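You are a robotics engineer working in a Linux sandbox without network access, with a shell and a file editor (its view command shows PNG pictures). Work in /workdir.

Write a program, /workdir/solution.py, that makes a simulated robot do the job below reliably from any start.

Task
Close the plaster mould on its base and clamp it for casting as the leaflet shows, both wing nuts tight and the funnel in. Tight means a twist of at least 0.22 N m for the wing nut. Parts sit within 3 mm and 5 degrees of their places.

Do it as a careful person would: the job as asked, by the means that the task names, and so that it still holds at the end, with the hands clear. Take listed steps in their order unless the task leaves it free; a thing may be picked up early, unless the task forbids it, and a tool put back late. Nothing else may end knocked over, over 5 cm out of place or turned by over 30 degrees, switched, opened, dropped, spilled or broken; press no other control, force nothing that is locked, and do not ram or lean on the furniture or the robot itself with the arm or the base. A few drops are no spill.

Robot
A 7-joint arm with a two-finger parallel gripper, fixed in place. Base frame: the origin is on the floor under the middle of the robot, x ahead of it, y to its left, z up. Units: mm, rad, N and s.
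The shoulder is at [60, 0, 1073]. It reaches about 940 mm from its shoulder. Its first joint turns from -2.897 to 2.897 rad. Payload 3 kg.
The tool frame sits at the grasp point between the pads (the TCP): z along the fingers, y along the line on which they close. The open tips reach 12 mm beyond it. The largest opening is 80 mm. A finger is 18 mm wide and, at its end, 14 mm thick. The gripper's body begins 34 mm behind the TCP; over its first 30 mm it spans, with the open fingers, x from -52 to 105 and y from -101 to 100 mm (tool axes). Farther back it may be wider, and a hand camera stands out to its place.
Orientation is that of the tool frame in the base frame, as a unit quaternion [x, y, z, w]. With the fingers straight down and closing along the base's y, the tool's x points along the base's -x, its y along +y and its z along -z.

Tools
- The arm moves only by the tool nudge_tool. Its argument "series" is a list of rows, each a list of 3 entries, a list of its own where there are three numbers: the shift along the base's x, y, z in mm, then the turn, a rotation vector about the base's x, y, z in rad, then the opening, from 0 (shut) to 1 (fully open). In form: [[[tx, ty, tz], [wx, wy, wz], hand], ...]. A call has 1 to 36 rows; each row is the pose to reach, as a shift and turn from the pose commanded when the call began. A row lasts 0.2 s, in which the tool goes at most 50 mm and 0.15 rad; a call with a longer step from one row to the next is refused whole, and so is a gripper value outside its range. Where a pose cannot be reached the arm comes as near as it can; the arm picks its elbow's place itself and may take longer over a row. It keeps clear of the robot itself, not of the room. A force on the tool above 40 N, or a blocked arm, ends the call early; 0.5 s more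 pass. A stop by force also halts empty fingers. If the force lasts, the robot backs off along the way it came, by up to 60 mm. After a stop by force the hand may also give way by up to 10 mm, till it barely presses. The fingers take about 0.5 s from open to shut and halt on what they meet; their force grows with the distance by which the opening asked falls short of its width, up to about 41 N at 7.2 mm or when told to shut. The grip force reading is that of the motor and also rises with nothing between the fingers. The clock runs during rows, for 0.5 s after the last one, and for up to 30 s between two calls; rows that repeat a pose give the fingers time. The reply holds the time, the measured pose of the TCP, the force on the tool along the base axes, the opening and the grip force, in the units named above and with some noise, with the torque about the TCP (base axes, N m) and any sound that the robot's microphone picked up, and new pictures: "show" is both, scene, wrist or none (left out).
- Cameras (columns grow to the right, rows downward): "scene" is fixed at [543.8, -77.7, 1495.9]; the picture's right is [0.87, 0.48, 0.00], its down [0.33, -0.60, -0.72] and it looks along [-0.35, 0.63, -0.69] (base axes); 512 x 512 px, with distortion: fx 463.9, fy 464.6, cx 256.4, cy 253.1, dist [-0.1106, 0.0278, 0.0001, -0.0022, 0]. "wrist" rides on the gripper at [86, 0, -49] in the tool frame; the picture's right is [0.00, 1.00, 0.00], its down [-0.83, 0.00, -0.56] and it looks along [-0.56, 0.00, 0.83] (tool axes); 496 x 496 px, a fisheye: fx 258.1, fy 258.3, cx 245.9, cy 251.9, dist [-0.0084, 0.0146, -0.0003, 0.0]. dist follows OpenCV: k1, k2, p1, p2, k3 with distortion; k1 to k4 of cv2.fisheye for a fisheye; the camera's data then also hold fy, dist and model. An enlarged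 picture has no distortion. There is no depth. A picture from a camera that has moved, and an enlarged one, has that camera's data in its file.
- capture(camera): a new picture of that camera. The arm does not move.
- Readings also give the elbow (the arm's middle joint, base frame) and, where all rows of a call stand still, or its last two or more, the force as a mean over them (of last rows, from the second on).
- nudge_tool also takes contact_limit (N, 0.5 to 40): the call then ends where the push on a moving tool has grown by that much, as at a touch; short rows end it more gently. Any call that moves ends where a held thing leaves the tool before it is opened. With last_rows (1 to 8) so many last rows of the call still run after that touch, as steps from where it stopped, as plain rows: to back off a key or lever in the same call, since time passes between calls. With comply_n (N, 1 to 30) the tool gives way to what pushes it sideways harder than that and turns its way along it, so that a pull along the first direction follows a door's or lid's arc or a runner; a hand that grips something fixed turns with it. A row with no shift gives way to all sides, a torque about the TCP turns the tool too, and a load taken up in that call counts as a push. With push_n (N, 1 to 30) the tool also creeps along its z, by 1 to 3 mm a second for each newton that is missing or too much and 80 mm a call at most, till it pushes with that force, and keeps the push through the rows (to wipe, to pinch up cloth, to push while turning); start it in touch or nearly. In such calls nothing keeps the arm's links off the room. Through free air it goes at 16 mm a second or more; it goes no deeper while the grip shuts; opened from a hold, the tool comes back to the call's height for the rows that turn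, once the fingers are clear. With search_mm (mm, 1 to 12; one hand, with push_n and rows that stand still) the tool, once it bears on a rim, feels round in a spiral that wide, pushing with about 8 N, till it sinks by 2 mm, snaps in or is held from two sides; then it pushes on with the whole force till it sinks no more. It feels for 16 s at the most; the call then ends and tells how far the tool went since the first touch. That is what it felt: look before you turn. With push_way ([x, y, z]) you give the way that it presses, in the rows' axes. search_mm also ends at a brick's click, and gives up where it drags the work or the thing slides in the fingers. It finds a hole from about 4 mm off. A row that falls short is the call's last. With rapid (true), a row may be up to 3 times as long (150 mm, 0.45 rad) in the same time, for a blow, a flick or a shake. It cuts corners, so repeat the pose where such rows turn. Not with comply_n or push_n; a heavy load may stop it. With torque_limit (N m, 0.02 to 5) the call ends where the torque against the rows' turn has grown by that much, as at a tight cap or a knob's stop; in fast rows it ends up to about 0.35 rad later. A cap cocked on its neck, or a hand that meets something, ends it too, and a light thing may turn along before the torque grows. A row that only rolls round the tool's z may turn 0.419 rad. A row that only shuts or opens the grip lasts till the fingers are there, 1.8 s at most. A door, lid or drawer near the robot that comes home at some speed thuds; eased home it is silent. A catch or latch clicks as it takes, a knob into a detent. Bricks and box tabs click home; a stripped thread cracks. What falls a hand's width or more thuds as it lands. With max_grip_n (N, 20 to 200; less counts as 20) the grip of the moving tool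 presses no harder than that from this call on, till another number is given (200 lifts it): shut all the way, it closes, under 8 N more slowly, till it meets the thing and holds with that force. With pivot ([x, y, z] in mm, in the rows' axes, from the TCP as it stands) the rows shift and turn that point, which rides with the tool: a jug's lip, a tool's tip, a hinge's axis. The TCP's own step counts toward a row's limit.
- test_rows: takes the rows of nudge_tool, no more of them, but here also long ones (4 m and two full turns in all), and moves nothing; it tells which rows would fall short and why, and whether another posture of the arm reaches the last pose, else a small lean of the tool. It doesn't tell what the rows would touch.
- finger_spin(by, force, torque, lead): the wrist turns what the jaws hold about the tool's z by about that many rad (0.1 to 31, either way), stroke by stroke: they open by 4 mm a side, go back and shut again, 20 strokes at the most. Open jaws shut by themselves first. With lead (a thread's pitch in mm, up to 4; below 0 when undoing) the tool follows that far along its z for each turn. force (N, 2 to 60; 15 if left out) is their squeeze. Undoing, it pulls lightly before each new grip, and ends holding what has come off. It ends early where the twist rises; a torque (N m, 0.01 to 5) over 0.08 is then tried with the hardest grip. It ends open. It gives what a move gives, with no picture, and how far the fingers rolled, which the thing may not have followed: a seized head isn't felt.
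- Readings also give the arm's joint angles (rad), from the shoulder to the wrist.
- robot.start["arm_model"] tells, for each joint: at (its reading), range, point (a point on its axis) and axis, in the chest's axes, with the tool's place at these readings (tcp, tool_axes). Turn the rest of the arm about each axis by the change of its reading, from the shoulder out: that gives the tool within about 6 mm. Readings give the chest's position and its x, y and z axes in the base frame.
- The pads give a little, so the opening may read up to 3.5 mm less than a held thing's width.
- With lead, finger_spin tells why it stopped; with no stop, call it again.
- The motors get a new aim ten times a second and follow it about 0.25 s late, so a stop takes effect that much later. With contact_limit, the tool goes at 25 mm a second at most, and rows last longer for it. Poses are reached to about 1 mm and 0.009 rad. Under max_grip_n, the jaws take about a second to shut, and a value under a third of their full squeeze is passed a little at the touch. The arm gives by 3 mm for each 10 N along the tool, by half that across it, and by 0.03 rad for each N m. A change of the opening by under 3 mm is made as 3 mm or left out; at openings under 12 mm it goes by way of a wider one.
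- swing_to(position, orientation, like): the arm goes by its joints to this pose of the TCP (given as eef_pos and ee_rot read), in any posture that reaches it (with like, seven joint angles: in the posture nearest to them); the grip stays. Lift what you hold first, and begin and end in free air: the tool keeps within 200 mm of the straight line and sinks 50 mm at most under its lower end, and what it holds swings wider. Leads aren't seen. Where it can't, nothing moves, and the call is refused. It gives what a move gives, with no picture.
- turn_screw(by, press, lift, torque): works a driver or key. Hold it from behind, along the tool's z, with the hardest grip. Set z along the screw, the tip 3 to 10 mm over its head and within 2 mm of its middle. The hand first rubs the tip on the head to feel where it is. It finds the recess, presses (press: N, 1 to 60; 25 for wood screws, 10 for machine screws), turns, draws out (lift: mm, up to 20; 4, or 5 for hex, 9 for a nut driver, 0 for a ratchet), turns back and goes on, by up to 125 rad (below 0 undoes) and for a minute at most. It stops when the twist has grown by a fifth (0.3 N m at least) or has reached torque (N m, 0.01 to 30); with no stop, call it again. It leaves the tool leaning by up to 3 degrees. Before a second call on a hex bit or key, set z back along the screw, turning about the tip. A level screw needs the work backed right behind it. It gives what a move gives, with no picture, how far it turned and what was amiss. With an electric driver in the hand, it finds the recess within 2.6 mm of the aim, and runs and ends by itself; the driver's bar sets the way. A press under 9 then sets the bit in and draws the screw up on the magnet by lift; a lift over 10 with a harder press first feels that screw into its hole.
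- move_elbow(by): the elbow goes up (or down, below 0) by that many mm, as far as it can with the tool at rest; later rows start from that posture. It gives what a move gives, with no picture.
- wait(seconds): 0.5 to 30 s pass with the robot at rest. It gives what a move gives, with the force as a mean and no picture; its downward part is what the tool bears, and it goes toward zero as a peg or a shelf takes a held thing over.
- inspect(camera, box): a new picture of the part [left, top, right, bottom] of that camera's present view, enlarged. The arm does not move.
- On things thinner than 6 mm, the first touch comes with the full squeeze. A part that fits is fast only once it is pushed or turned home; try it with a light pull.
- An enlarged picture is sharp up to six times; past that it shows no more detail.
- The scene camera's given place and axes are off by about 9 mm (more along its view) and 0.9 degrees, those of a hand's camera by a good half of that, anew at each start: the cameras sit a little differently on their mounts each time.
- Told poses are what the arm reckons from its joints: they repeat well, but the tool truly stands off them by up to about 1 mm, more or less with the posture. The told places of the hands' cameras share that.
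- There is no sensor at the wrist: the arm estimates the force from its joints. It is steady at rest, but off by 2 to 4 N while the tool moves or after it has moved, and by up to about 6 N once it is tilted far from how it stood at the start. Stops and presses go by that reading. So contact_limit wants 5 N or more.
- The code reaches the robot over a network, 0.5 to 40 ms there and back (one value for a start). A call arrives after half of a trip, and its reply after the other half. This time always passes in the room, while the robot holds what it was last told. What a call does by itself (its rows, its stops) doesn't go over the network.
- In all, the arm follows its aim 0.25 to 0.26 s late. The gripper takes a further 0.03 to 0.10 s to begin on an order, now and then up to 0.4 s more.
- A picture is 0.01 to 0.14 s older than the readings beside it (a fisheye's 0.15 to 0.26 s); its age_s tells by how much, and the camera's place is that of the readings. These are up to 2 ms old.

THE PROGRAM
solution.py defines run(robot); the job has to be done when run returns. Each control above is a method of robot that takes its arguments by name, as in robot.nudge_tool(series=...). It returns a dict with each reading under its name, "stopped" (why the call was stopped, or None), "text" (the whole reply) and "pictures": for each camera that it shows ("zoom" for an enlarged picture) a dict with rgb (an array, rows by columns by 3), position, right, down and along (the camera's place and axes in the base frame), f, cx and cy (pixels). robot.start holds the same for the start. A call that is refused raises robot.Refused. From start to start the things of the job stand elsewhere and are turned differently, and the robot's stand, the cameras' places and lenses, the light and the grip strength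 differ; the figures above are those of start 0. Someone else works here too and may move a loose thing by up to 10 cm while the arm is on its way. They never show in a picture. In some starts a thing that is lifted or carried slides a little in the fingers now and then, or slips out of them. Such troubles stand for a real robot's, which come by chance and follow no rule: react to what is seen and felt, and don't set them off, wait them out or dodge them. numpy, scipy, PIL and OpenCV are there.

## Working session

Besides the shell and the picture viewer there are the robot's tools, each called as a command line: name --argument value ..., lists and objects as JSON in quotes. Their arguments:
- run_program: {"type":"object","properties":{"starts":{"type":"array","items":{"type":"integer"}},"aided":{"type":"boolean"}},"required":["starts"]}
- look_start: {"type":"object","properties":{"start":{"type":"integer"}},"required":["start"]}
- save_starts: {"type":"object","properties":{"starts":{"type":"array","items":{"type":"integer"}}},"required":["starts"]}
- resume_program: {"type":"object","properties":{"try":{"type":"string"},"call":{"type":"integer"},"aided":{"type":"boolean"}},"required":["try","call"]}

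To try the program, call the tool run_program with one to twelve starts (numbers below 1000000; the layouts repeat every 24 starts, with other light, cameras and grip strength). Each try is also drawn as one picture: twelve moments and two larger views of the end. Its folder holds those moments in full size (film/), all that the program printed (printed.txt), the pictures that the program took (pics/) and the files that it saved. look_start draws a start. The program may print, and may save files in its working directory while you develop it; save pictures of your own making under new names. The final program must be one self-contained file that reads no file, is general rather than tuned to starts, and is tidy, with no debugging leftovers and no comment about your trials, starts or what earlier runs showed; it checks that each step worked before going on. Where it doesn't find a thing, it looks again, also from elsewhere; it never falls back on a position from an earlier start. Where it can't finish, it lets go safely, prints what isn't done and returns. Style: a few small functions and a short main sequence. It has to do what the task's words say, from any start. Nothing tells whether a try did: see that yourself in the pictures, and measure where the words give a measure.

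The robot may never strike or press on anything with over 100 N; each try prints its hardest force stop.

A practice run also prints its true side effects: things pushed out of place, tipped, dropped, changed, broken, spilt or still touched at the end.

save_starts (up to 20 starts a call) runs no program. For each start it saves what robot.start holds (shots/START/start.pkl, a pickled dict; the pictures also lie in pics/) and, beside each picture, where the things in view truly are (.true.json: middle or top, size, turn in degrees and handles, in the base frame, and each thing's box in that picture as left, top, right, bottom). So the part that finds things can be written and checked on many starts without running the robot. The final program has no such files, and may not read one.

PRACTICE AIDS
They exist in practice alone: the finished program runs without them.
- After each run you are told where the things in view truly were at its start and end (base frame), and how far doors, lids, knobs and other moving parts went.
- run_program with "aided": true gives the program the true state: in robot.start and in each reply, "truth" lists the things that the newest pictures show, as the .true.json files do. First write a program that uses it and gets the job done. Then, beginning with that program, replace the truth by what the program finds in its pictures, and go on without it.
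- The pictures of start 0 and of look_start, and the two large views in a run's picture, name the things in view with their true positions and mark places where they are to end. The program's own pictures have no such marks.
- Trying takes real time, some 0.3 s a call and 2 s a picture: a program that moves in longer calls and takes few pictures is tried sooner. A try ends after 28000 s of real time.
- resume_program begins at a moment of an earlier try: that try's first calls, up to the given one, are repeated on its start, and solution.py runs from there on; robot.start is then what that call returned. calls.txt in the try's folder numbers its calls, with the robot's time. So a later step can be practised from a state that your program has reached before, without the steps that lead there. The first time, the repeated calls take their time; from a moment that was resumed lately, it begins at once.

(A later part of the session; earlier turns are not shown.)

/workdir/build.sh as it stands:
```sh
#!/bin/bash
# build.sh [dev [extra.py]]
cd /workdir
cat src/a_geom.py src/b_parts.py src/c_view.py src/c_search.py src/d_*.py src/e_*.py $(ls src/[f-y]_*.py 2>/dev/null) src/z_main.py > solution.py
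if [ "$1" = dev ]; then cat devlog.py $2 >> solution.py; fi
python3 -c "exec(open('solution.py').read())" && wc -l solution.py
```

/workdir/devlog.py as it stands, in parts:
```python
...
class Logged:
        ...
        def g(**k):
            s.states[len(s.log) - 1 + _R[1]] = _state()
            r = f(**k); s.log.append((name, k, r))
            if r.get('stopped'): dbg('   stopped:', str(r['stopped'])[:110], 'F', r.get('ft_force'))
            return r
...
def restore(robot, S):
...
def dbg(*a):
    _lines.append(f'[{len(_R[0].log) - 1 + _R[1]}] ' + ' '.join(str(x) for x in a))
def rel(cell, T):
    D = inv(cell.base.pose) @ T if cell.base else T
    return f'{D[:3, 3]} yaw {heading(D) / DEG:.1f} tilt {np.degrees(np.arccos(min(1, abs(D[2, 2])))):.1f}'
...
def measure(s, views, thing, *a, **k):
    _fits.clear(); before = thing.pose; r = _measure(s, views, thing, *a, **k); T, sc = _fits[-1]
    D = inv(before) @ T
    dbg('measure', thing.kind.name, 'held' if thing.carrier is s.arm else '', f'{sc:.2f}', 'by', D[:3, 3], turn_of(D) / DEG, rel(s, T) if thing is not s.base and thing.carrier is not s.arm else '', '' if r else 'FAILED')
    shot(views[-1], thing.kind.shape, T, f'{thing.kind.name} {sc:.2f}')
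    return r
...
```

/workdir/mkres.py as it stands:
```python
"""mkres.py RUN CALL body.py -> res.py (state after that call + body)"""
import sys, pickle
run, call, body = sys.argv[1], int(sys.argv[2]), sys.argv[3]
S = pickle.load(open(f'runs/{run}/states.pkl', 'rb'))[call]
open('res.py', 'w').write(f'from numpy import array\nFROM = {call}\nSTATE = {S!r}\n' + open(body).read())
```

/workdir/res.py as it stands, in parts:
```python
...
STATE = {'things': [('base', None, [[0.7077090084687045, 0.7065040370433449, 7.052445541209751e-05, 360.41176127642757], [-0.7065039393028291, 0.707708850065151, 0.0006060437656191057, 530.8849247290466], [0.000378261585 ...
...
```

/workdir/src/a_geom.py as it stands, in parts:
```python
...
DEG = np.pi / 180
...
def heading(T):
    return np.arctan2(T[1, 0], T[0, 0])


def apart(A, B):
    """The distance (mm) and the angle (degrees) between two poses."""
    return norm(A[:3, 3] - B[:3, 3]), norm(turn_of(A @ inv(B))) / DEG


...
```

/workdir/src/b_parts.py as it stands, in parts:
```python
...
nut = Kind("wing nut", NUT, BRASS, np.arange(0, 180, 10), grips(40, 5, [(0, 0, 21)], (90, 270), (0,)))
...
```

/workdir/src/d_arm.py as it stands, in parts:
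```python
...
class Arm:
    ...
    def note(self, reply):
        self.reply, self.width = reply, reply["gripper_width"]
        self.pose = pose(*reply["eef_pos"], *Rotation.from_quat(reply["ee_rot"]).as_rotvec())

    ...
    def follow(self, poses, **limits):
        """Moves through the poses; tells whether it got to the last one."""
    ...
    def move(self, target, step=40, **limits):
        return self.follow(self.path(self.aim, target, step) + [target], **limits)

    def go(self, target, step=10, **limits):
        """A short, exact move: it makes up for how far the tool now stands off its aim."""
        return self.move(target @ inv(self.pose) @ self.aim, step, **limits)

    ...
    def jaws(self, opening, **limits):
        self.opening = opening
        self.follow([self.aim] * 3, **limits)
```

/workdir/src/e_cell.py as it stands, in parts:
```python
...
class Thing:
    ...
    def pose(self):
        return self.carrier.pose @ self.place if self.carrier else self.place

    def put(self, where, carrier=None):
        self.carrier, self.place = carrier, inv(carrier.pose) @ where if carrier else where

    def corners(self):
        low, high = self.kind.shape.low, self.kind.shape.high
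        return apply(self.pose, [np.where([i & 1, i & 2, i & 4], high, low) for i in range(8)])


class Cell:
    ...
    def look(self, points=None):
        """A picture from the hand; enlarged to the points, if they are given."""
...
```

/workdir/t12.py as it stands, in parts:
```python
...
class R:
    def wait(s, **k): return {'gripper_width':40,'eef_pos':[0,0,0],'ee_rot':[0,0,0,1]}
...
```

View /workdir/v/a.png

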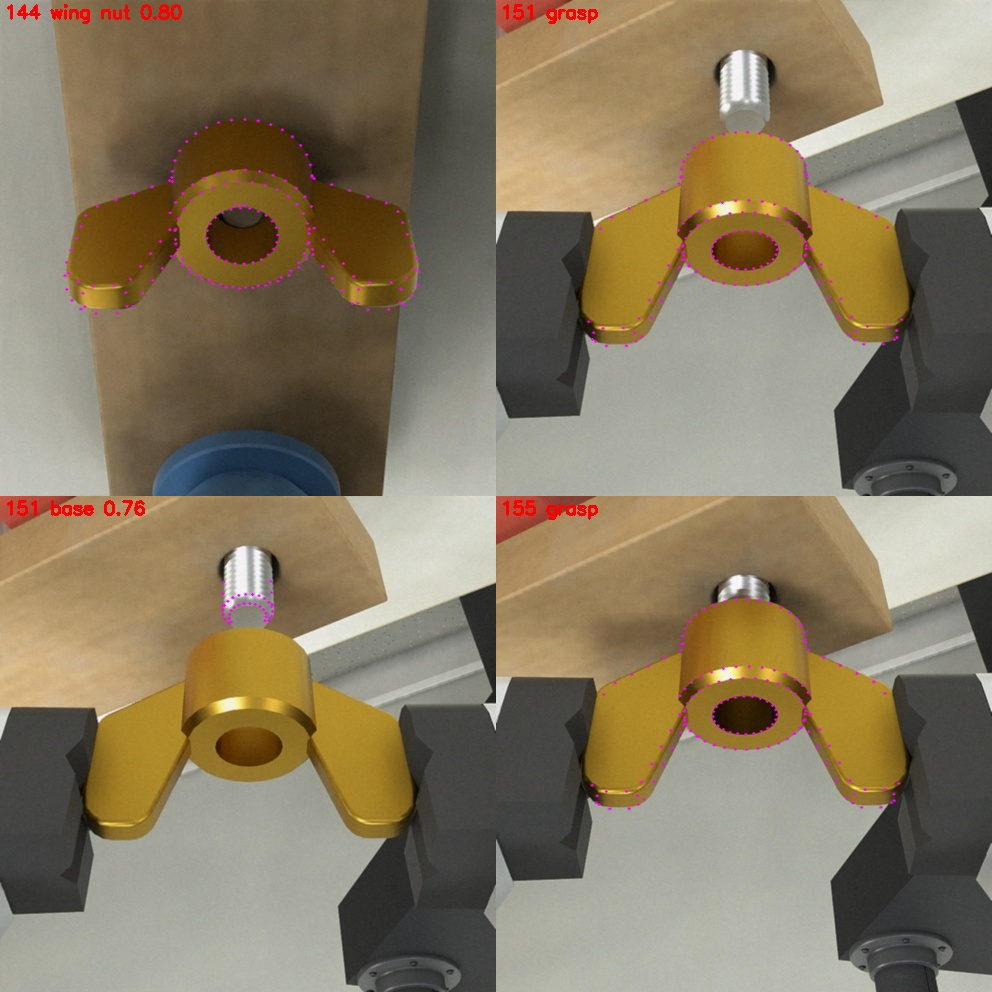

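```bash
cd /workdir && cat > x1.py <<'E'
def say(cell, tag):
    r = cell.arm.reply; tr = [(t['centre'], t['yaw'], t['tilt'], t['foot_top_z']) for t in r.get('truth') or [] if t['name'] == 'wing nut' and t['centre'][2] > 850]
    dbg(tag, rel(cell, cell.arm.pose), 'w', r['gripper_width'], 'F', r['ft_force'], 'M', r['moment'], 'j7', r['joint angles'][6], r.get('sound'), tr)
def trial(robot):
    cell = restore(robot, STATE); arm = cell.arm
    thing = [t for t in cell.things if t.carrier is arm][0]
    for k in range(20):
        start = arm.aim
        done = arm.follow([start @ pose(z=s * 0.62 + (0.6 if k == 0 else 0), rz=s * np.pi) for s in np.arange(1, 17) / 16], torque_limit=0.3); say(cell, 'turned')
        if not done: break
        thing.put(thing.pose, cell.base)
        arm.jaws(50)
        end = arm.aim
        arm.follow([end @ pose(rz=-s * np.pi) for s in np.arange(1, 9) / 8] + [end @ pose(rz=-np.pi)])
        v = [cell.look(thing.corners())]; cell.measure(v, thing, (1, 1, 2, .03, .03, .1))
        arm.go(thing.pose @ min(nut.grips, key=lambda g: apart(thing.pose @ g.tool, arm.pose)[1]).tool @ pose(z=-1.5))
        arm.jaws(0); thing.put(thing.pose, arm); say(cell, 'gripped')
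    arm.note(robot.wait(seconds=0.5)); say(cell, 'rest'); dbg(arm.reply['text'])
E
python3 mkres.py 013_start11 155 x1.py && ./build.sh dev res.py
```

```text
986 solution.py
```

resume_program --try "013_start11" --call 155 --aided true

```text
start 11: the program ran to its end; ended at 407 s after 75 calls; force stops 0; side effects: mo nut is still touched; picture: runs/014_start11/film.png
truly, at the start (base frame, mm): plaster foot plug middle [122.0, 555.0, 761.0], turned 153.0 degrees; plaster mould half middle [305.0, 740.0, 802.0], turned -86.0 degrees; plaster mould half middle [584.0, 365.0, 802.0], turned 153.0 degrees; mould yoke middle [415.0, 287.0, 773.0], turned -104.0 degrees; mould yoke middle [506.0, 444.0, 773.0], turned -73.0 degrees; plaster collar middle [107.0, 647.0, 763.0], turned 51.0 degrees; clamp bar middle [262.0, 431.0, 758.0], turned -55.0 degrees; slip funnel middle [134.0, 726.0, 788.0], turned 138.0 degrees; wing nut middle [180.0, 684.0, 791.0], turned 48.0 degrees; wing nut middle [216.0, 651.0, 791.0], turned 48.0 degrees; funnel rest middle [171.0, 692.0, 768.0], turned -42.0 degrees; casting base middle [361.0, 530.0, 835.0], turned -45.0 degrees
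truly, at the end (base frame, mm): plaster mould half middle [375.0, 543.0, 820.0], turned -45.0 degrees; plaster mould half middle [349.0, 517.0, 820.0], turned 135.0 degrees; mould yoke middle [332.0, 559.0, 864.0], turned 134.0 degrees; mould yoke middle [390.0, 502.0, 864.0], turned 135.0 degrees; plaster collar middle [362.0, 531.0, 881.0], turned -24.0 degrees; clamp bar middle [362.0, 529.0, 902.0], turned 135.0 degrees; wing nut middle [416.0, 475.0, 921.0], turned 76.0 degrees; casting base middle [361.0, 530.0, 835.0], turned -45.0 degrees; leaflet middle [500.0, 819.0, 883.0], turned -41.0 degrees; funnel rest middle [171.0, 692.0, 768.0], turned -42.0 degrees; blue picture tile middle [686.0, 177.0, 757.0], turned -140.0 degrees; spares box back clip middle [848.0, 452.0, 836.0], turned to 0.0 degrees (shut 0.0, open 120.0)
truly, parts that move: spares box back clip turns from 0 (shut) to 120 (open) degrees: 0 at the start, 0 to 0 on the way, 0 at the end
```

```bash
cd /workdir && cat runs/014_start11/dbg.txt | cut -c1-300
```

```text
[157] turned [ 77.7   0.3 170.1] yaw -119.7 tilt 0.3 w 38.9 F [-2.3, 0.0, 2.1] M [-0.36, 0.1, 0.05] j7 0.75 None [([416.0, 475.0, 928.0], -75.0, 0, [917.0, 940.0])]
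[160] measure wing nut  0.85 by [ 0.5 -0.3  1.6] [ 0.9 -0.3  0.3] [ 78.3   0.2 148.8] yaw -29.4 tilt 0.3 
[162] gripped [ 78.1  -0.  171.8] yaw 60.3 tilt 0.2 w 38.9 F [-1.0, 2.9, -1.2] M [-0.12, 0.02, -0.03] j7 -2.213 None [([416.0, 475.0, 928.0], -75.0, 0, [917.0, 940.0])]
[163] turned [ 78.1   0.3 171.3] yaw -119.7 tilt 0.4 w 38.9 F [-0.8, 1.1, -0.4] M [-0.16, 0.06, -0.09] j7 0.759 None [([416.0, 475.0, 928.0], 105.0, 0, [916.0, 939.0])]
[166] measure wing nut  0.85 by [-0.4 -0.  -0.2] [ 0.2  0.2 -0.1] [ 78.4   0.  148.1] yaw 150.5 tilt 0.2 
[168] gripped [ 78.5  -0.2 170.2] yaw 60.4 tilt 0.4 w 38.9 F [-0.2, 0.8, -0.2] M [-0.31, 0.04, -0.15] j7 -2.215 None [([416.0, 475.0, 928.0], 105.0, 0, [916.0, 939.0])]
[169] turned [ 78.4  -0.2 169.7] yaw -119.6 tilt 0.4 w 38.9 F [-1.1, 1.0, 0.9] M [-0.32, -0.08, -0.09] j7 0.752 None [([416.0, 475.0, 927.0], -75.0, 0, [916.0, 939.0])]
[172] measure wing nut  0.85 by [-0.2 -0.1  0.2] [-0.1  0.2  0.6] [ 78.6  -0.4 147.8] yaw -28.9 tilt 0.3 
[174] gripped [ 78.5  -0.2 170.7] yaw 61.1 tilt 0.7 w 38.9 F [0.2, -1.0, -0.3] M [-0.02, 0.13, -0.06] j7 -2.227 None [([416.0, 475.0, 927.0], -75.0, 0, [916.0, 939.0])]
[175] turned [ 78.2  -0.2 169.6] yaw -118.9 tilt 0.6 w 38.9 F [-1.0, 0.7, -0.3] M [-0.24, -0.12, -0.17] j7 0.745 None [([416.0, 475.0, 926.0], 105.0, 0, [915.0, 938.0])]
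[178] measure wing nut  0.85 by [-0.   0.4  0.2] [ 0.6 -0.3 -0.5] [ 78.4  -0.2 146.9] yaw 150.6 tilt 0.3 
[180] gripped [ 78.4   0.3 169.9] yaw 60.5 tilt 0.6 w 38.9 F [-0.3, -0.8, 0.3] M [-0.22, -0.05, -0.11] j7 -2.218 None [([416.0, 475.0, 926.0], 105.0, 0, [915.0, 938.0])]
[181] turned [ 78.4   0.1 169.4] yaw -119.6 tilt 0.4 w 38.9 F [0.6, 0.7, 0.0] M [-0.26, -0.01, -0.12] j7 0.754 None [([416.0, 475.0, 926.0], -75.0, 0, [914.0, 937.0])]
[184] measure wing nut  0.86 by [ 0.5 -0.5  0.6] [-0.1  0.4 -0.4] [ 79.   0. 147.] yaw -29.9 tilt 0.4 
[186] gripped [ 78.6   0.4 169.2] yaw 60.1 tilt 0.8 w 38.9 F [0.8, 1.0, 0.2] M [-0.16, 0.12, -0.15] j7 -2.21 None [([416.0, 475.0, 926.0], -75.0, 0, [914.0, 937.0])]
[187] turned [ 78.3  -0.3 168.2] yaw -120.1 tilt 0.7 w 38.9 F [0.9, -0.3, 0.5] M [-0.22, 0.15, -0.1] j7 0.766 None [([416.0, 475.0, 925.0], 105.0, 0, [914.0, 937.0])]
[190] measure wing nut  0.85 by [-0.7  0.1 -0.2] [ 0.6 -0.8  0.1] [ 79.   -0.1 145.8] yaw 150.0 tilt 0.1 
[192] gripped [ 78.6   0.2 168.7] yaw 60.2 tilt 0.3 w 38.9 F [0.0, 3.4, -0.2] M [-0.19, 0.04, -0.18] j7 -2.22 None [([416.0, 475.0, 925.0], 105.0, 0, [914.0, 937.0])]
[193] turned [ 78.3  -0.2 168. ] yaw -119.8 tilt 0.3 w 38.9 F [-0.5, 0.4, -1.2] M [-0.26, -0.02, -0.06] j7 0.752 None [([416.0, 475.0, 925.0], -75.0, 0, [913.0, 936.0])]
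[196] measure wing nut  0.85 by [0.5 0.1 0.2] [-0.1  0.3  0.3] [ 78.7   0.1 145.3] yaw -29.7 tilt 0.2 
[198] gripped [ 78.4  -0.2 168. ] yaw 60.2 tilt 0.4 w 38.9 F [-0.7, 0.4, 1.3] M [-0.19, -0.04, -0.11] j7 -2.217 None [([416.0, 475.0, 925.0], -75.0, 0, [913.0, 936.0])]
[199] turned [ 78.5   0.  167.5] yaw -119.9 tilt 0.7 w 38.9 F [-0.8, 0.7, 0.2] M [-0.29, -0.12, -0.17] j7 0.761 None [([416.0, 475.0, 924.0], 105.0, 0, [912.0, 935.0])]
[202] measure wing nut  0.85 by [ 0.  -0.2 -0.1] [ 0.5 -0.4 -0. ] [ 78.6   0.1 144.6] yaw 150.2 tilt 0.2 
[204] gripped [ 78.4   0.3 166.9] yaw 60.5 tilt 0.4 w 38.9 F [-0.6, 0.9, -0.4] M [-0.31, -0.01, -0.17] j7 -2.224 None [([416.0, 475.0, 924.0], 105.0, 0, [912.0, 935.0])]
[205] turned [ 78.2  -0.2 166.3] yaw -119.9 tilt 0.4 w 38.9 F [0.4, 0.0, -0.4] M [-0.06, 0.14, -0.18] j7 0.752 None [([416.0, 475.0, 923.0], -75.0, 0, [912.0, 935.0])]
[208] measure wing nut  0.85 by [0.1 0.2 0.1] [-0.   0.5  0.3] [ 78.4   0.1 144.1] yaw -29.9 tilt 0.2 
[210] gripped [ 78.3  -0.  166.7] yaw 59.9 tilt 0.2 w 38.9 F [0.2, -0.6, 0.2] M [-0.24, 0.2, -0.2] j7 -2.217 None [([416.0, 475.0, 923.0], -75.0, 0, [912.0, 935.0])]
[211] turned [ 78.4   0.3 166. ] yaw -119.9 tilt 0.4 w 38.9 F [-1.0, 0.5, 0.7] M [-0.09, 0.03, -0.2] j7 0.756 None [([416.0, 475.0, 923.0], 105.0, 0, [911.0, 934.0])]
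[214] measure wing nut  0.86 by [-0.2 -0.3 -0. ] [ 0.2 -0.3  0.1] [ 78.9   0.4 143.4] yaw 150.2 tilt 0.1 
[216] gripped [ 78.6   0.4 166.4] yaw 60.4 tilt 0.3 w 38.9 F [0.7, 1.0, -1.3] M [-0.15, 0.14, -0.07] j7 -2.222 None [([416.0, 475.0, 923.0], 105.0, 0, [911.0, 934.0])]
[217] turned [ 78.2  -0.2 165.6] yaw -120.2 tilt 0.4 w 38.9 F [-2.2, 1.7, -0.5] M [-0.15, 0.17, -0.18] j7 0.757 None [([416.0, 475.0, 922.0], -76.0, 0, [911.0, 934.0])]
[220] measure wing nut  0.85 by [1.  0.4 0.4] [-0.3  0.3 -0.3] [ 79.2  -0.3 143. ] yaw -30.7 tilt 0.0 
[222] gripped [ 78.9   0.2 164.8] yaw 59.2 tilt 0.2 w 38.9 F [-1.2, 0.8, -0.4] M [-0.25, -0.13, -0.13] j7 -2.21 None [([416.0, 475.0, 922.0], -76.0, 0, [911.0, 934.0])]
[223] turned [ 78.4  -0.6 164. ] yaw -121.0 tilt 0.4 w 38.9 F [-4.8, 1.8, 1.6] M [-0.25, -0.05, -0.22] j7 0.771 None [([416.0, 475.0, 921.0], 104.0, 0, [910.0, 933.0])]
[226] measure wing nut  0.84 by [-0.8 -0.2 -0.4] [-0.  -0.4 -0.1] [ 79.1  -0.4 141.8] yaw 149.0 tilt 0.0 
[228] gripped [ 78.8   0.2 163.9] yaw 59.1 tilt 0.1 w 38.9 F [2.2, 2.3, 0.6] M [-0.27, -0.12, -0.12] j7 -2.201 None [([416.0, 475.0, 921.0], 104.0, 0, [910.0, 933.0])]
[229]    stopped: stopped in row 4: the torque grew by the amount asked; the commanded pose is now the measured one F [1.5, 2.9, 1.3]
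[229] turned [ 78.9   0.  163.8] yaw 31.2 tilt 0.1 w 38.9 F [1.5, 2.9, 1.3] M [-0.53, 0.12, -0.02] j7 -1.751 None [([416.0, 475.0, 921.0], 76.0, 0, [910.0, 933.0])]
[230] rest [ 78.9   0.  163.8] yaw 31.3 tilt 0.2 w 38.9 F [0.1, 0.4, 2.3] M [-0.14, 0.19, -0.08] j7 -1.752 None [([416.0, 475.0, 921.0], 76.0, 0, [910.0, 933.0])]
[230] time: 407.3
eef_pos: [416.6, 474.8, 931.2]
ee_rot: [0.993, -0.119, -0.001, 0.0]
ft_force: [0.1, 0.4, 2.3]
mean force: [0.7, 1.82, 1.9]
moment: [-0.14, 0.19, -0.08]
gripper_width: 38.9
gripper_force: 43.6
joint angles: [0.272, 0.394, 0.688, 2.03, -0.333, 0.829, -1.752]
elbow: [220.1, 99.1, 1340.1]
chest position: [0.1, -0.0, 1072.8]
chest axes: [[1.0, 0.0, 0.0], [0.0, 1.0, 0.0], [0.0, 0.0, 1.0]]
[230] cpu 2
```

```bash
cd /workdir && cat > x1.py <<'E'
def trial(robot):
    cell = restore(robot, STATE); arm = cell.arm
    start = arm.aim
    for k in range(26):
        a = k * 0.05
        arm.follow([start @ pose(z=a * 0.2, rz=a)] * 2)
        rs = [robot.wait(seconds=0.5) for _ in range(6)]; M = np.array([r['moment'] for r in rs]); r = rs[-1]
        tr = [(t['yaw'], t['tilt']) for t in r.get('truth') or [] if (t['name'] == 'wing nut' and t['centre'][2] > 850) or t['name'] in ('clamp bar', 'casting base')]
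        dbg(f'a {a:.2f} yaw {np.mean([Rotation.from_quat(r["ee_rot"]).as_euler("xyz")[2] for r in rs]) / DEG:.1f} Mz {M[:, 2].mean():.3f} sd {M[:, 2].std():.3f}', 'w', r['gripper_width'], r['mean force'], tr, [l for q in [arm.reply] + rs for l in q['text'].split('\n') if 'sound' in l or 'crack' in l])
E
python3 mkres.py 014_start11 228 x1.py && ./build.sh dev res.py
```

```text
977 solution.py
```

resume_program --try "014_start11" --call 228 --aided true

```text
start 11: the program ran to its end; ended at 592 s after 183 calls; force stops 0; side effects: mo nut is still touched; picture: runs/015_start11/film.png
truly, at the start (base frame, mm): plaster foot plug middle [122.0, 555.0, 761.0], turned 153.0 degrees; plaster mould half middle [305.0, 740.0, 802.0], turned -86.0 degrees; plaster mould half middle [584.0, 365.0, 802.0], turned 153.0 degrees; mould yoke middle [415.0, 287.0, 773.0], turned -104.0 degrees; mould yoke middle [506.0, 444.0, 773.0], turned -73.0 degrees; plaster collar middle [107.0, 647.0, 763.0], turned 51.0 degrees; clamp bar middle [262.0, 431.0, 758.0], turned -55.0 degrees; slip funnel middle [134.0, 726.0, 788.0], turned 138.0 degrees; wing nut middle [180.0, 684.0, 791.0], turned 48.0 degrees; wing nut middle [216.0, 651.0, 791.0], turned 48.0 degrees; funnel rest middle [171.0, 692.0, 768.0], turned -42.0 degrees; casting base middle [361.0, 530.0, 835.0], turned -45.0 degrees
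truly, at the end (base frame, mm): plaster mould half middle [376.0, 542.0, 820.0], turned -45.0 degrees; plaster mould half middle [350.0, 515.0, 820.0], turned 135.0 degrees; mould yoke middle [334.0, 558.0, 864.0], turned 134.0 degrees; mould yoke middle [391.0, 501.0, 864.0], turned 135.0 degrees; clamp bar middle [363.0, 528.0, 902.0], turned 135.0 degrees; wing nut middle [418.0, 473.0, 921.0], turned 100.0 degrees; casting base middle [363.0, 529.0, 835.0], turned -46.0 degrees; leaflet middle [500.0, 819.0, 883.0], turned -41.0 degrees; funnel rest middle [171.0, 692.0, 768.0], turned -42.0 degrees; blue picture tile middle [686.0, 177.0, 757.0], turned -140.0 degrees; spares box back clip middle [848.0, 452.0, 836.0], turned to 0.0 degrees (shut 0.0, open 120.0)
truly, parts that move: spares box back clip turns from 0 (shut) to 120 (open) degrees: 0 at the start, 0 to 0 on the way, 0 at the end
```

```bash
cd /workdir && cat runs/015_start11/dbg.txt | cut -c1-300
```

```text
[236] a 0.00 yaw 14.1 Mz -0.125 sd 0.005 w 38.9 [1.98, 2.36, 0.55] [(135.0, 0), (104.0, 0), (-45.0, 0)] []
[243] a 0.05 yaw 11.1 Mz -0.103 sd 0.016 w 38.9 [-0.4, 1.47, 0.23] [(135.0, 0), (101.0, 0), (-45.0, 0)] []
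[250] a 0.10 yaw 8.1 Mz -0.118 sd 0.024 w 38.9 [-0.02, 0.96, 0.85] [(135.0, 0), (98.0, 0), (-45.0, 0)] []
[257] a 0.15 yaw 5.3 Mz -0.118 sd 0.023 w 38.9 [-0.2, -0.08, 0.73] [(135.0, 0), (95.0, 0), (-45.0, 0)] []
[264] a 0.20 yaw 2.5 Mz -0.127 sd 0.027 w 38.9 [-1.48, 0.69, 0.87] [(135.0, 0), (93.0, 0), (-45.0, 0)] []
[271] a 0.25 yaw -0.5 Mz -0.023 sd 0.016 w 38.9 [0.94, 0.18, 0.78] [(135.0, 0), (90.0, 0), (-45.0, 0)] []
[278] a 0.30 yaw -3.0 Mz -0.048 sd 0.020 w 38.9 [0.71, 0.22, 0.97] [(135.0, 0), (87.0, 0), (-45.0, 0)] []
[285] a 0.35 yaw -5.8 Mz -0.027 sd 0.030 w 38.9 [0.47, 0.81, 1.73] [(135.0, 0), (84.0, 0), (-45.0, 0)] []
[292] a 0.40 yaw -8.9 Mz 0.033 sd 0.031 w 38.9 [1.17, 0.74, 2.12] [(135.0, 0), (81.0, 0), (-45.0, 0)] []
[299] a 0.45 yaw -11.5 Mz -0.023 sd 0.035 w 38.9 [1.32, 1.37, 2.66] [(135.0, 0), (79.0, 0), (-45.0, 0)] []
[306] a 0.50 yaw -14.5 Mz -0.043 sd 0.039 w 38.9 [0.64, 2.0, 2.74] [(135.0, 0), (76.0, 0), (-45.0, 0)] []
[313] a 0.55 yaw -17.2 Mz -0.087 sd 0.035 w 38.9 [-0.03, 0.6, 1.46] [(135.0, 0), (73.0, 0), (-45.0, 0)] []
[320] a 0.60 yaw -20.1 Mz -0.080 sd 0.026 w 38.9 [0.63, 0.35, 1.47] [(135.0, 0), (70.0, 0), (-45.0, 0)] []
[327] a 0.65 yaw -23.0 Mz -0.023 sd 0.050 w 38.9 [1.05, -3.68, 1.77] [(135.0, 0), (68.0, 0), (-45.0, 0)] []
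[334] a 0.70 yaw -25.9 Mz -0.012 sd 0.079 w 38.9 [-0.03, 0.66, 1.2] [(135.0, 0), (66.0, 0), (-45.0, 0)] []
[341] a 0.75 yaw -28.8 Mz 0.027 sd 0.055 w 38.9 [1.81, -2.55, 0.4] [(135.0, 0), (64.0, 0), (-45.0, 0)] []
[348] a 0.80 yaw -31.5 Mz 0.003 sd 0.066 w 38.9 [-0.06, 0.42, 1.59] [(135.0, 0), (63.0, 0), (-45.0, 0)] []
[355] a 0.85 yaw -34.7 Mz -0.117 sd 0.101 w 38.9 [-0.82, 0.05, 0.97] [(135.0, 0), (62.0, 0), (-46.0, 0)] []
[362] a 0.90 yaw -37.3 Mz -0.128 sd 0.071 w 38.6 [-0.81, -2.59, 0.32] [(135.0, 0), (62.0, 0), (-46.0, 0)] []
[369] a 0.95 yaw -40.5 Mz -0.192 sd 0.050 w 38.6 [-1.93, 1.2, 1.05] [(135.0, 0), (62.0, 0), (-46.0, 0)] []
[376] a 1.00 yaw -43.3 Mz -0.220 sd 0.053 w 38.3 [-0.47, 0.2, 0.74] [(135.0, 0), (62.0, 0), (-46.0, 0)] []
[383] a 1.05 yaw -46.5 Mz -0.203 sd 0.038 w 37.6 [-3.99, 0.19, 1.23] [(135.0, 0), (63.0, 0), (-46.0, 0)] []
[390] a 1.10 yaw -49.3 Mz -0.270 sd 0.039 w 37.0 [-0.36, 0.36, 1.2] [(135.0, 0), (64.0, 0), (-46.0, 0)] []
[397] a 1.15 yaw -52.3 Mz -0.343 sd 0.033 w 35.6 [-0.03, 1.29, 0.3] [(135.0, 0), (66.0, 0), (-46.0, 0)] []
[404] a 1.20 yaw -54.5 Mz -0.055 sd 0.005 w 15.5 [-0.62, 2.38, 2.19] [(135.0, 0), (103.0, 0), (-46.0, 0)] []
[411] a 1.25 yaw -57.5 Mz -0.055 sd 0.005 w 15.5 [0.21, 1.63, 2.83] [(135.0, 0), (100.0, 0), (-46.0, 0)] []
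[411] cpu 0
```

```bash
cd /workdir && cat > x1.py <<'E'
def say(cell, tag):
    r = cell.arm.reply; tr = [(t['centre'][:2], t['yaw']) for t in r.get('truth') or [] if (t['name'] == 'wing nut' and t['centre'][2] > 850) or t['name'] in ('casting base',)]
    dbg(tag, f'{heading(cell.arm.pose) / DEG:.1f}', 'w', r['gripper_width'], 'F', r['ft_force'], 'Mz', r['moment'][2], tr, [l for l in r['text'].split('\n') if 'sound' in l or 'crack' in l])
def trial(robot):
    cell = restore(robot, STATE); arm = cell.arm
    arm.jaws(50); start = arm.aim @ pose(z=3, rz=-np.pi / 2 + 0.6); arm.move(start @ pose(rz=-0.3)); arm.jaws(26); say(cell, 'fork')
    for limit in (0.1, 0.15, 0.2, 0.25, 0.3, 0.35, 0.4, 0.5, 0.6, 0.8):
        start = arm.aim
        done = arm.follow([start @ pose(rz=0.04 * k) for k in range(1, 37)], torque_limit=limit); say(cell, f'limit {limit}')
        arm.move(arm.aim @ pose(rz=-0.15)); say(cell, '   back')
E
python3 mkres.py 014_start11 228 x1.py && ./build.sh dev res.py
```

```text
978 solution.py
```

resume_program --try "014_start11" --call 228 --aided true

```text
start 11: the program ran to its end; ended at 447 s after 24 calls; force stops 0; side effects: none; picture: runs/016_start11/film.png
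truly, at the start (base frame, mm): plaster foot plug middle [122.0, 555.0, 761.0], turned 153.0 degrees; plaster mould half middle [305.0, 740.0, 802.0], turned -86.0 degrees; plaster mould half middle [584.0, 365.0, 802.0], turned 153.0 degrees; mould yoke middle [415.0, 287.0, 773.0], turned -104.0 degrees; mould yoke middle [506.0, 444.0, 773.0], turned -73.0 degrees; plaster collar middle [107.0, 647.0, 763.0], turned 51.0 degrees; clamp bar middle [262.0, 431.0, 758.0], turned -55.0 degrees; slip funnel middle [134.0, 726.0, 788.0], turned 138.0 degrees; wing nut middle [180.0, 684.0, 791.0], turned 48.0 degrees; wing nut middle [216.0, 651.0, 791.0], turned 48.0 degrees; funnel rest middle [171.0, 692.0, 768.0], turned -42.0 degrees; casting base middle [361.0, 530.0, 835.0], turned -45.0 degrees
truly, at the end (base frame, mm): plaster mould half middle [375.0, 543.0, 820.0], turned -46.0 degrees; plaster mould half middle [349.0, 517.0, 820.0], turned 134.0 degrees; mould yoke middle [332.0, 560.0, 864.0], turned 134.0 degrees; mould yoke middle [390.0, 502.0, 864.0], turned 135.0 degrees; plaster collar middle [362.0, 531.0, 881.0], turned -24.0 degrees; clamp bar middle [362.0, 529.0, 902.0], turned 135.0 degrees; slip funnel middle [134.0, 726.0, 788.0], turned 138.0 degrees; wing nut middle [416.0, 474.0, 921.0], turned 35.0 degrees; casting base middle [361.0, 530.0, 835.0], turned -46.0 degrees; leaflet middle [500.0, 819.0, 883.0], turned -41.0 degrees; funnel rest middle [171.0, 692.0, 768.0], turned -42.0 degrees; blue picture tile middle [686.0, 177.0, 757.0], turned -140.0 degrees; spares box back clip middle [848.0, 452.0, 836.0], turned to 0.0 degrees (shut 0.0, open 120.0)
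truly, parts that move: spares box back clip turns from 0 (shut) to 120 (open) degrees: 0 at the start, 0 to 0 on the way, 0 at the end
```

```bash
cd /workdir && cat runs/016_start11/dbg.txt | cut -c1-200
```

```text
[232] fork 86.8 w 26.1 F [-0.1, -0.8, -0.8] Mz -0.15 [([416.0, 475.0], 104.0), ([361.0, 530.0], -45.0)] []
[233]    stopped: stopped in row 15: the torque grew by the amount asked; the commanded pose is now the measured one F [-1.3, 1.1, 0.7]
[233] limit 0.1 54.3 w 26.1 F [-1.3, 1.1, 0.7] Mz -0.11 [([416.0, 475.0], 103.0), ([361.0, 530.0], -45.0)] []
[234]    back 63.0 w 26.1 F [-0.1, 0.4, 1.1] Mz -0.16 [([416.0, 475.0], 103.0), ([361.0, 530.0], -45.0)] []
[235]    stopped: stopped in row 12: the torque grew by the amount asked; the commanded pose is now the measured one F [0.7, 0.6, 0.2]
[235] limit 0.15 38.1 w 26.1 F [0.7, 0.6, 0.2] Mz -0.05 [([416.0, 475.0], 87.0), ([361.0, 530.0], -45.0)] []
[236]    back 46.8 w 26.1 F [0.0, 0.7, 0.7] Mz -0.04 [([416.0, 475.0], 87.0), ([361.0, 530.0], -45.0)] []
[237]    stopped: stopped in row 12: the torque grew by the amount asked; the commanded pose is now the measured one F [-0.4, 1.7, 1.4]
[237] limit 0.2 22.8 w 24.4 F [-0.4, 1.7, 1.4] Mz -0.04 [([416.0, 475.0], 70.0), ([361.0, 530.0], -45.0)] []
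[238]    back 31.1 w 26.7 F [-0.3, 1.8, 0.0] Mz -0.14 [([416.0, 475.0], 70.0), ([361.0, 530.0], -45.0)] []
[239]    stopped: stopped in row 7: the torque grew by the amount asked; the commanded pose is now the measured one F [0.0, 0.6, 1.3]
[239] limit 0.25 19.7 w 23.8 F [0.0, 0.6, 1.3] Mz 0.05 [([416.0, 475.0], 66.0), ([361.0, 530.0], -45.0)] []
[240]    back 27.8 w 27.1 F [0.4, 2.1, -0.1] Mz -0.03 [([416.0, 475.0], 66.0), ([361.0, 530.0], -45.0)] []
[241]    stopped: stopped in row 8: the torque grew by the amount asked; the commanded pose is now the measured one F [-0.4, 0.2, 1.1]
[241] limit 0.3 15.1 w 24.8 F [-0.4, 0.2, 1.1] Mz 0.1 [([416.0, 475.0], 62.0), ([361.0, 530.0], -45.0)] []
[242]    back 23.1 w 26.4 F [-0.5, 0.1, 0.3] Mz -0.2 [([416.0, 475.0], 62.0), ([361.0, 530.0], -45.0)] []
[243]    stopped: stopped in row 7: the torque grew by the amount asked; the commanded pose is now the measured one F [0.3, 0.4, 0.6]
[243] limit 0.35 12.2 w 19.8 F [0.3, 0.4, 0.6] Mz 0.21 [([416.0, 475.0], 53.0), ([361.0, 530.0], -45.0)] []
[244]    back 19.9 w 26.1 F [-1.1, -0.2, -0.9] Mz -0.22 [([416.0, 475.0], 53.0), ([361.0, 530.0], -45.0)] []
[245]    stopped: stopped in row 9: the torque grew by the amount asked; the commanded pose is now the measured one F [-0.5, 0.2, 0.3]
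[245] limit 0.4 3.6 w 25.7 F [-0.5, 0.2, 0.3] Mz 0.28 [([416.0, 475.0], 53.0), ([361.0, 530.0], -45.0)] []
[246]    back 11.3 w 26.1 F [-0.8, 0.6, 0.3] Mz -0.11 [([416.0, 475.0], 53.0), ([361.0, 530.0], -45.0)] []
[247]    stopped: stopped in row 6: the torque grew by the amount asked; the commanded pose is now the measured one F [0.7, 0.0, 0.6]
[247] limit 0.5 2.7 w 21.1 F [0.7, 0.0, 0.6] Mz 0.42 [([416.0, 474.0], 46.0), ([362.0, 530.0], -45.0)] []
[248]    back 10.4 w 26.1 F [1.1, 1.1, 0.1] Mz -0.13 [([416.0, 474.0], 46.0), ([362.0, 530.0], -45.0)] []
[249]    stopped: stopped in row 9: the torque grew by the amount asked; the commanded pose is now the measured one F [1.7, 0.3, 1.2]
[249] limit 0.6 -4.7 w 26.4 F [1.7, 0.3, 1.2] Mz 0.57 [([416.0, 474.0], 45.0), ([362.0, 530.0], -45.0)] []
[250]    stopped: stopped in row 1: the held thing left the tool; the commanded pose is now the measured one F [0.8, 2.2, -0.2]
[250]    back -2.3 w 26.1 F [0.8, 2.2, -0.2] Mz -0.12 [([416.0, 474.0], 40.0), ([362.0, 530.0], -45.0)] []
[251]    stopped: stopped in row 6: the torque grew by the amount asked; the commanded pose is now the measured one F [0.5, -0.1, -0.2]
[251] limit 0.8 -10.6 w 22.8 F [0.5, -0.1, -0.2] Mz 0.82 [([416.0, 474.0], 35.0), ([361.0, 530.0], -46.0)] []
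[252]    back -3.6 w 25.7 F [0.1, 1.0, 0.8] Mz 0.03 [([416.0, 474.0], 35.0), ([361.0, 530.0], -46.0)] []
[252] cpu 0
```

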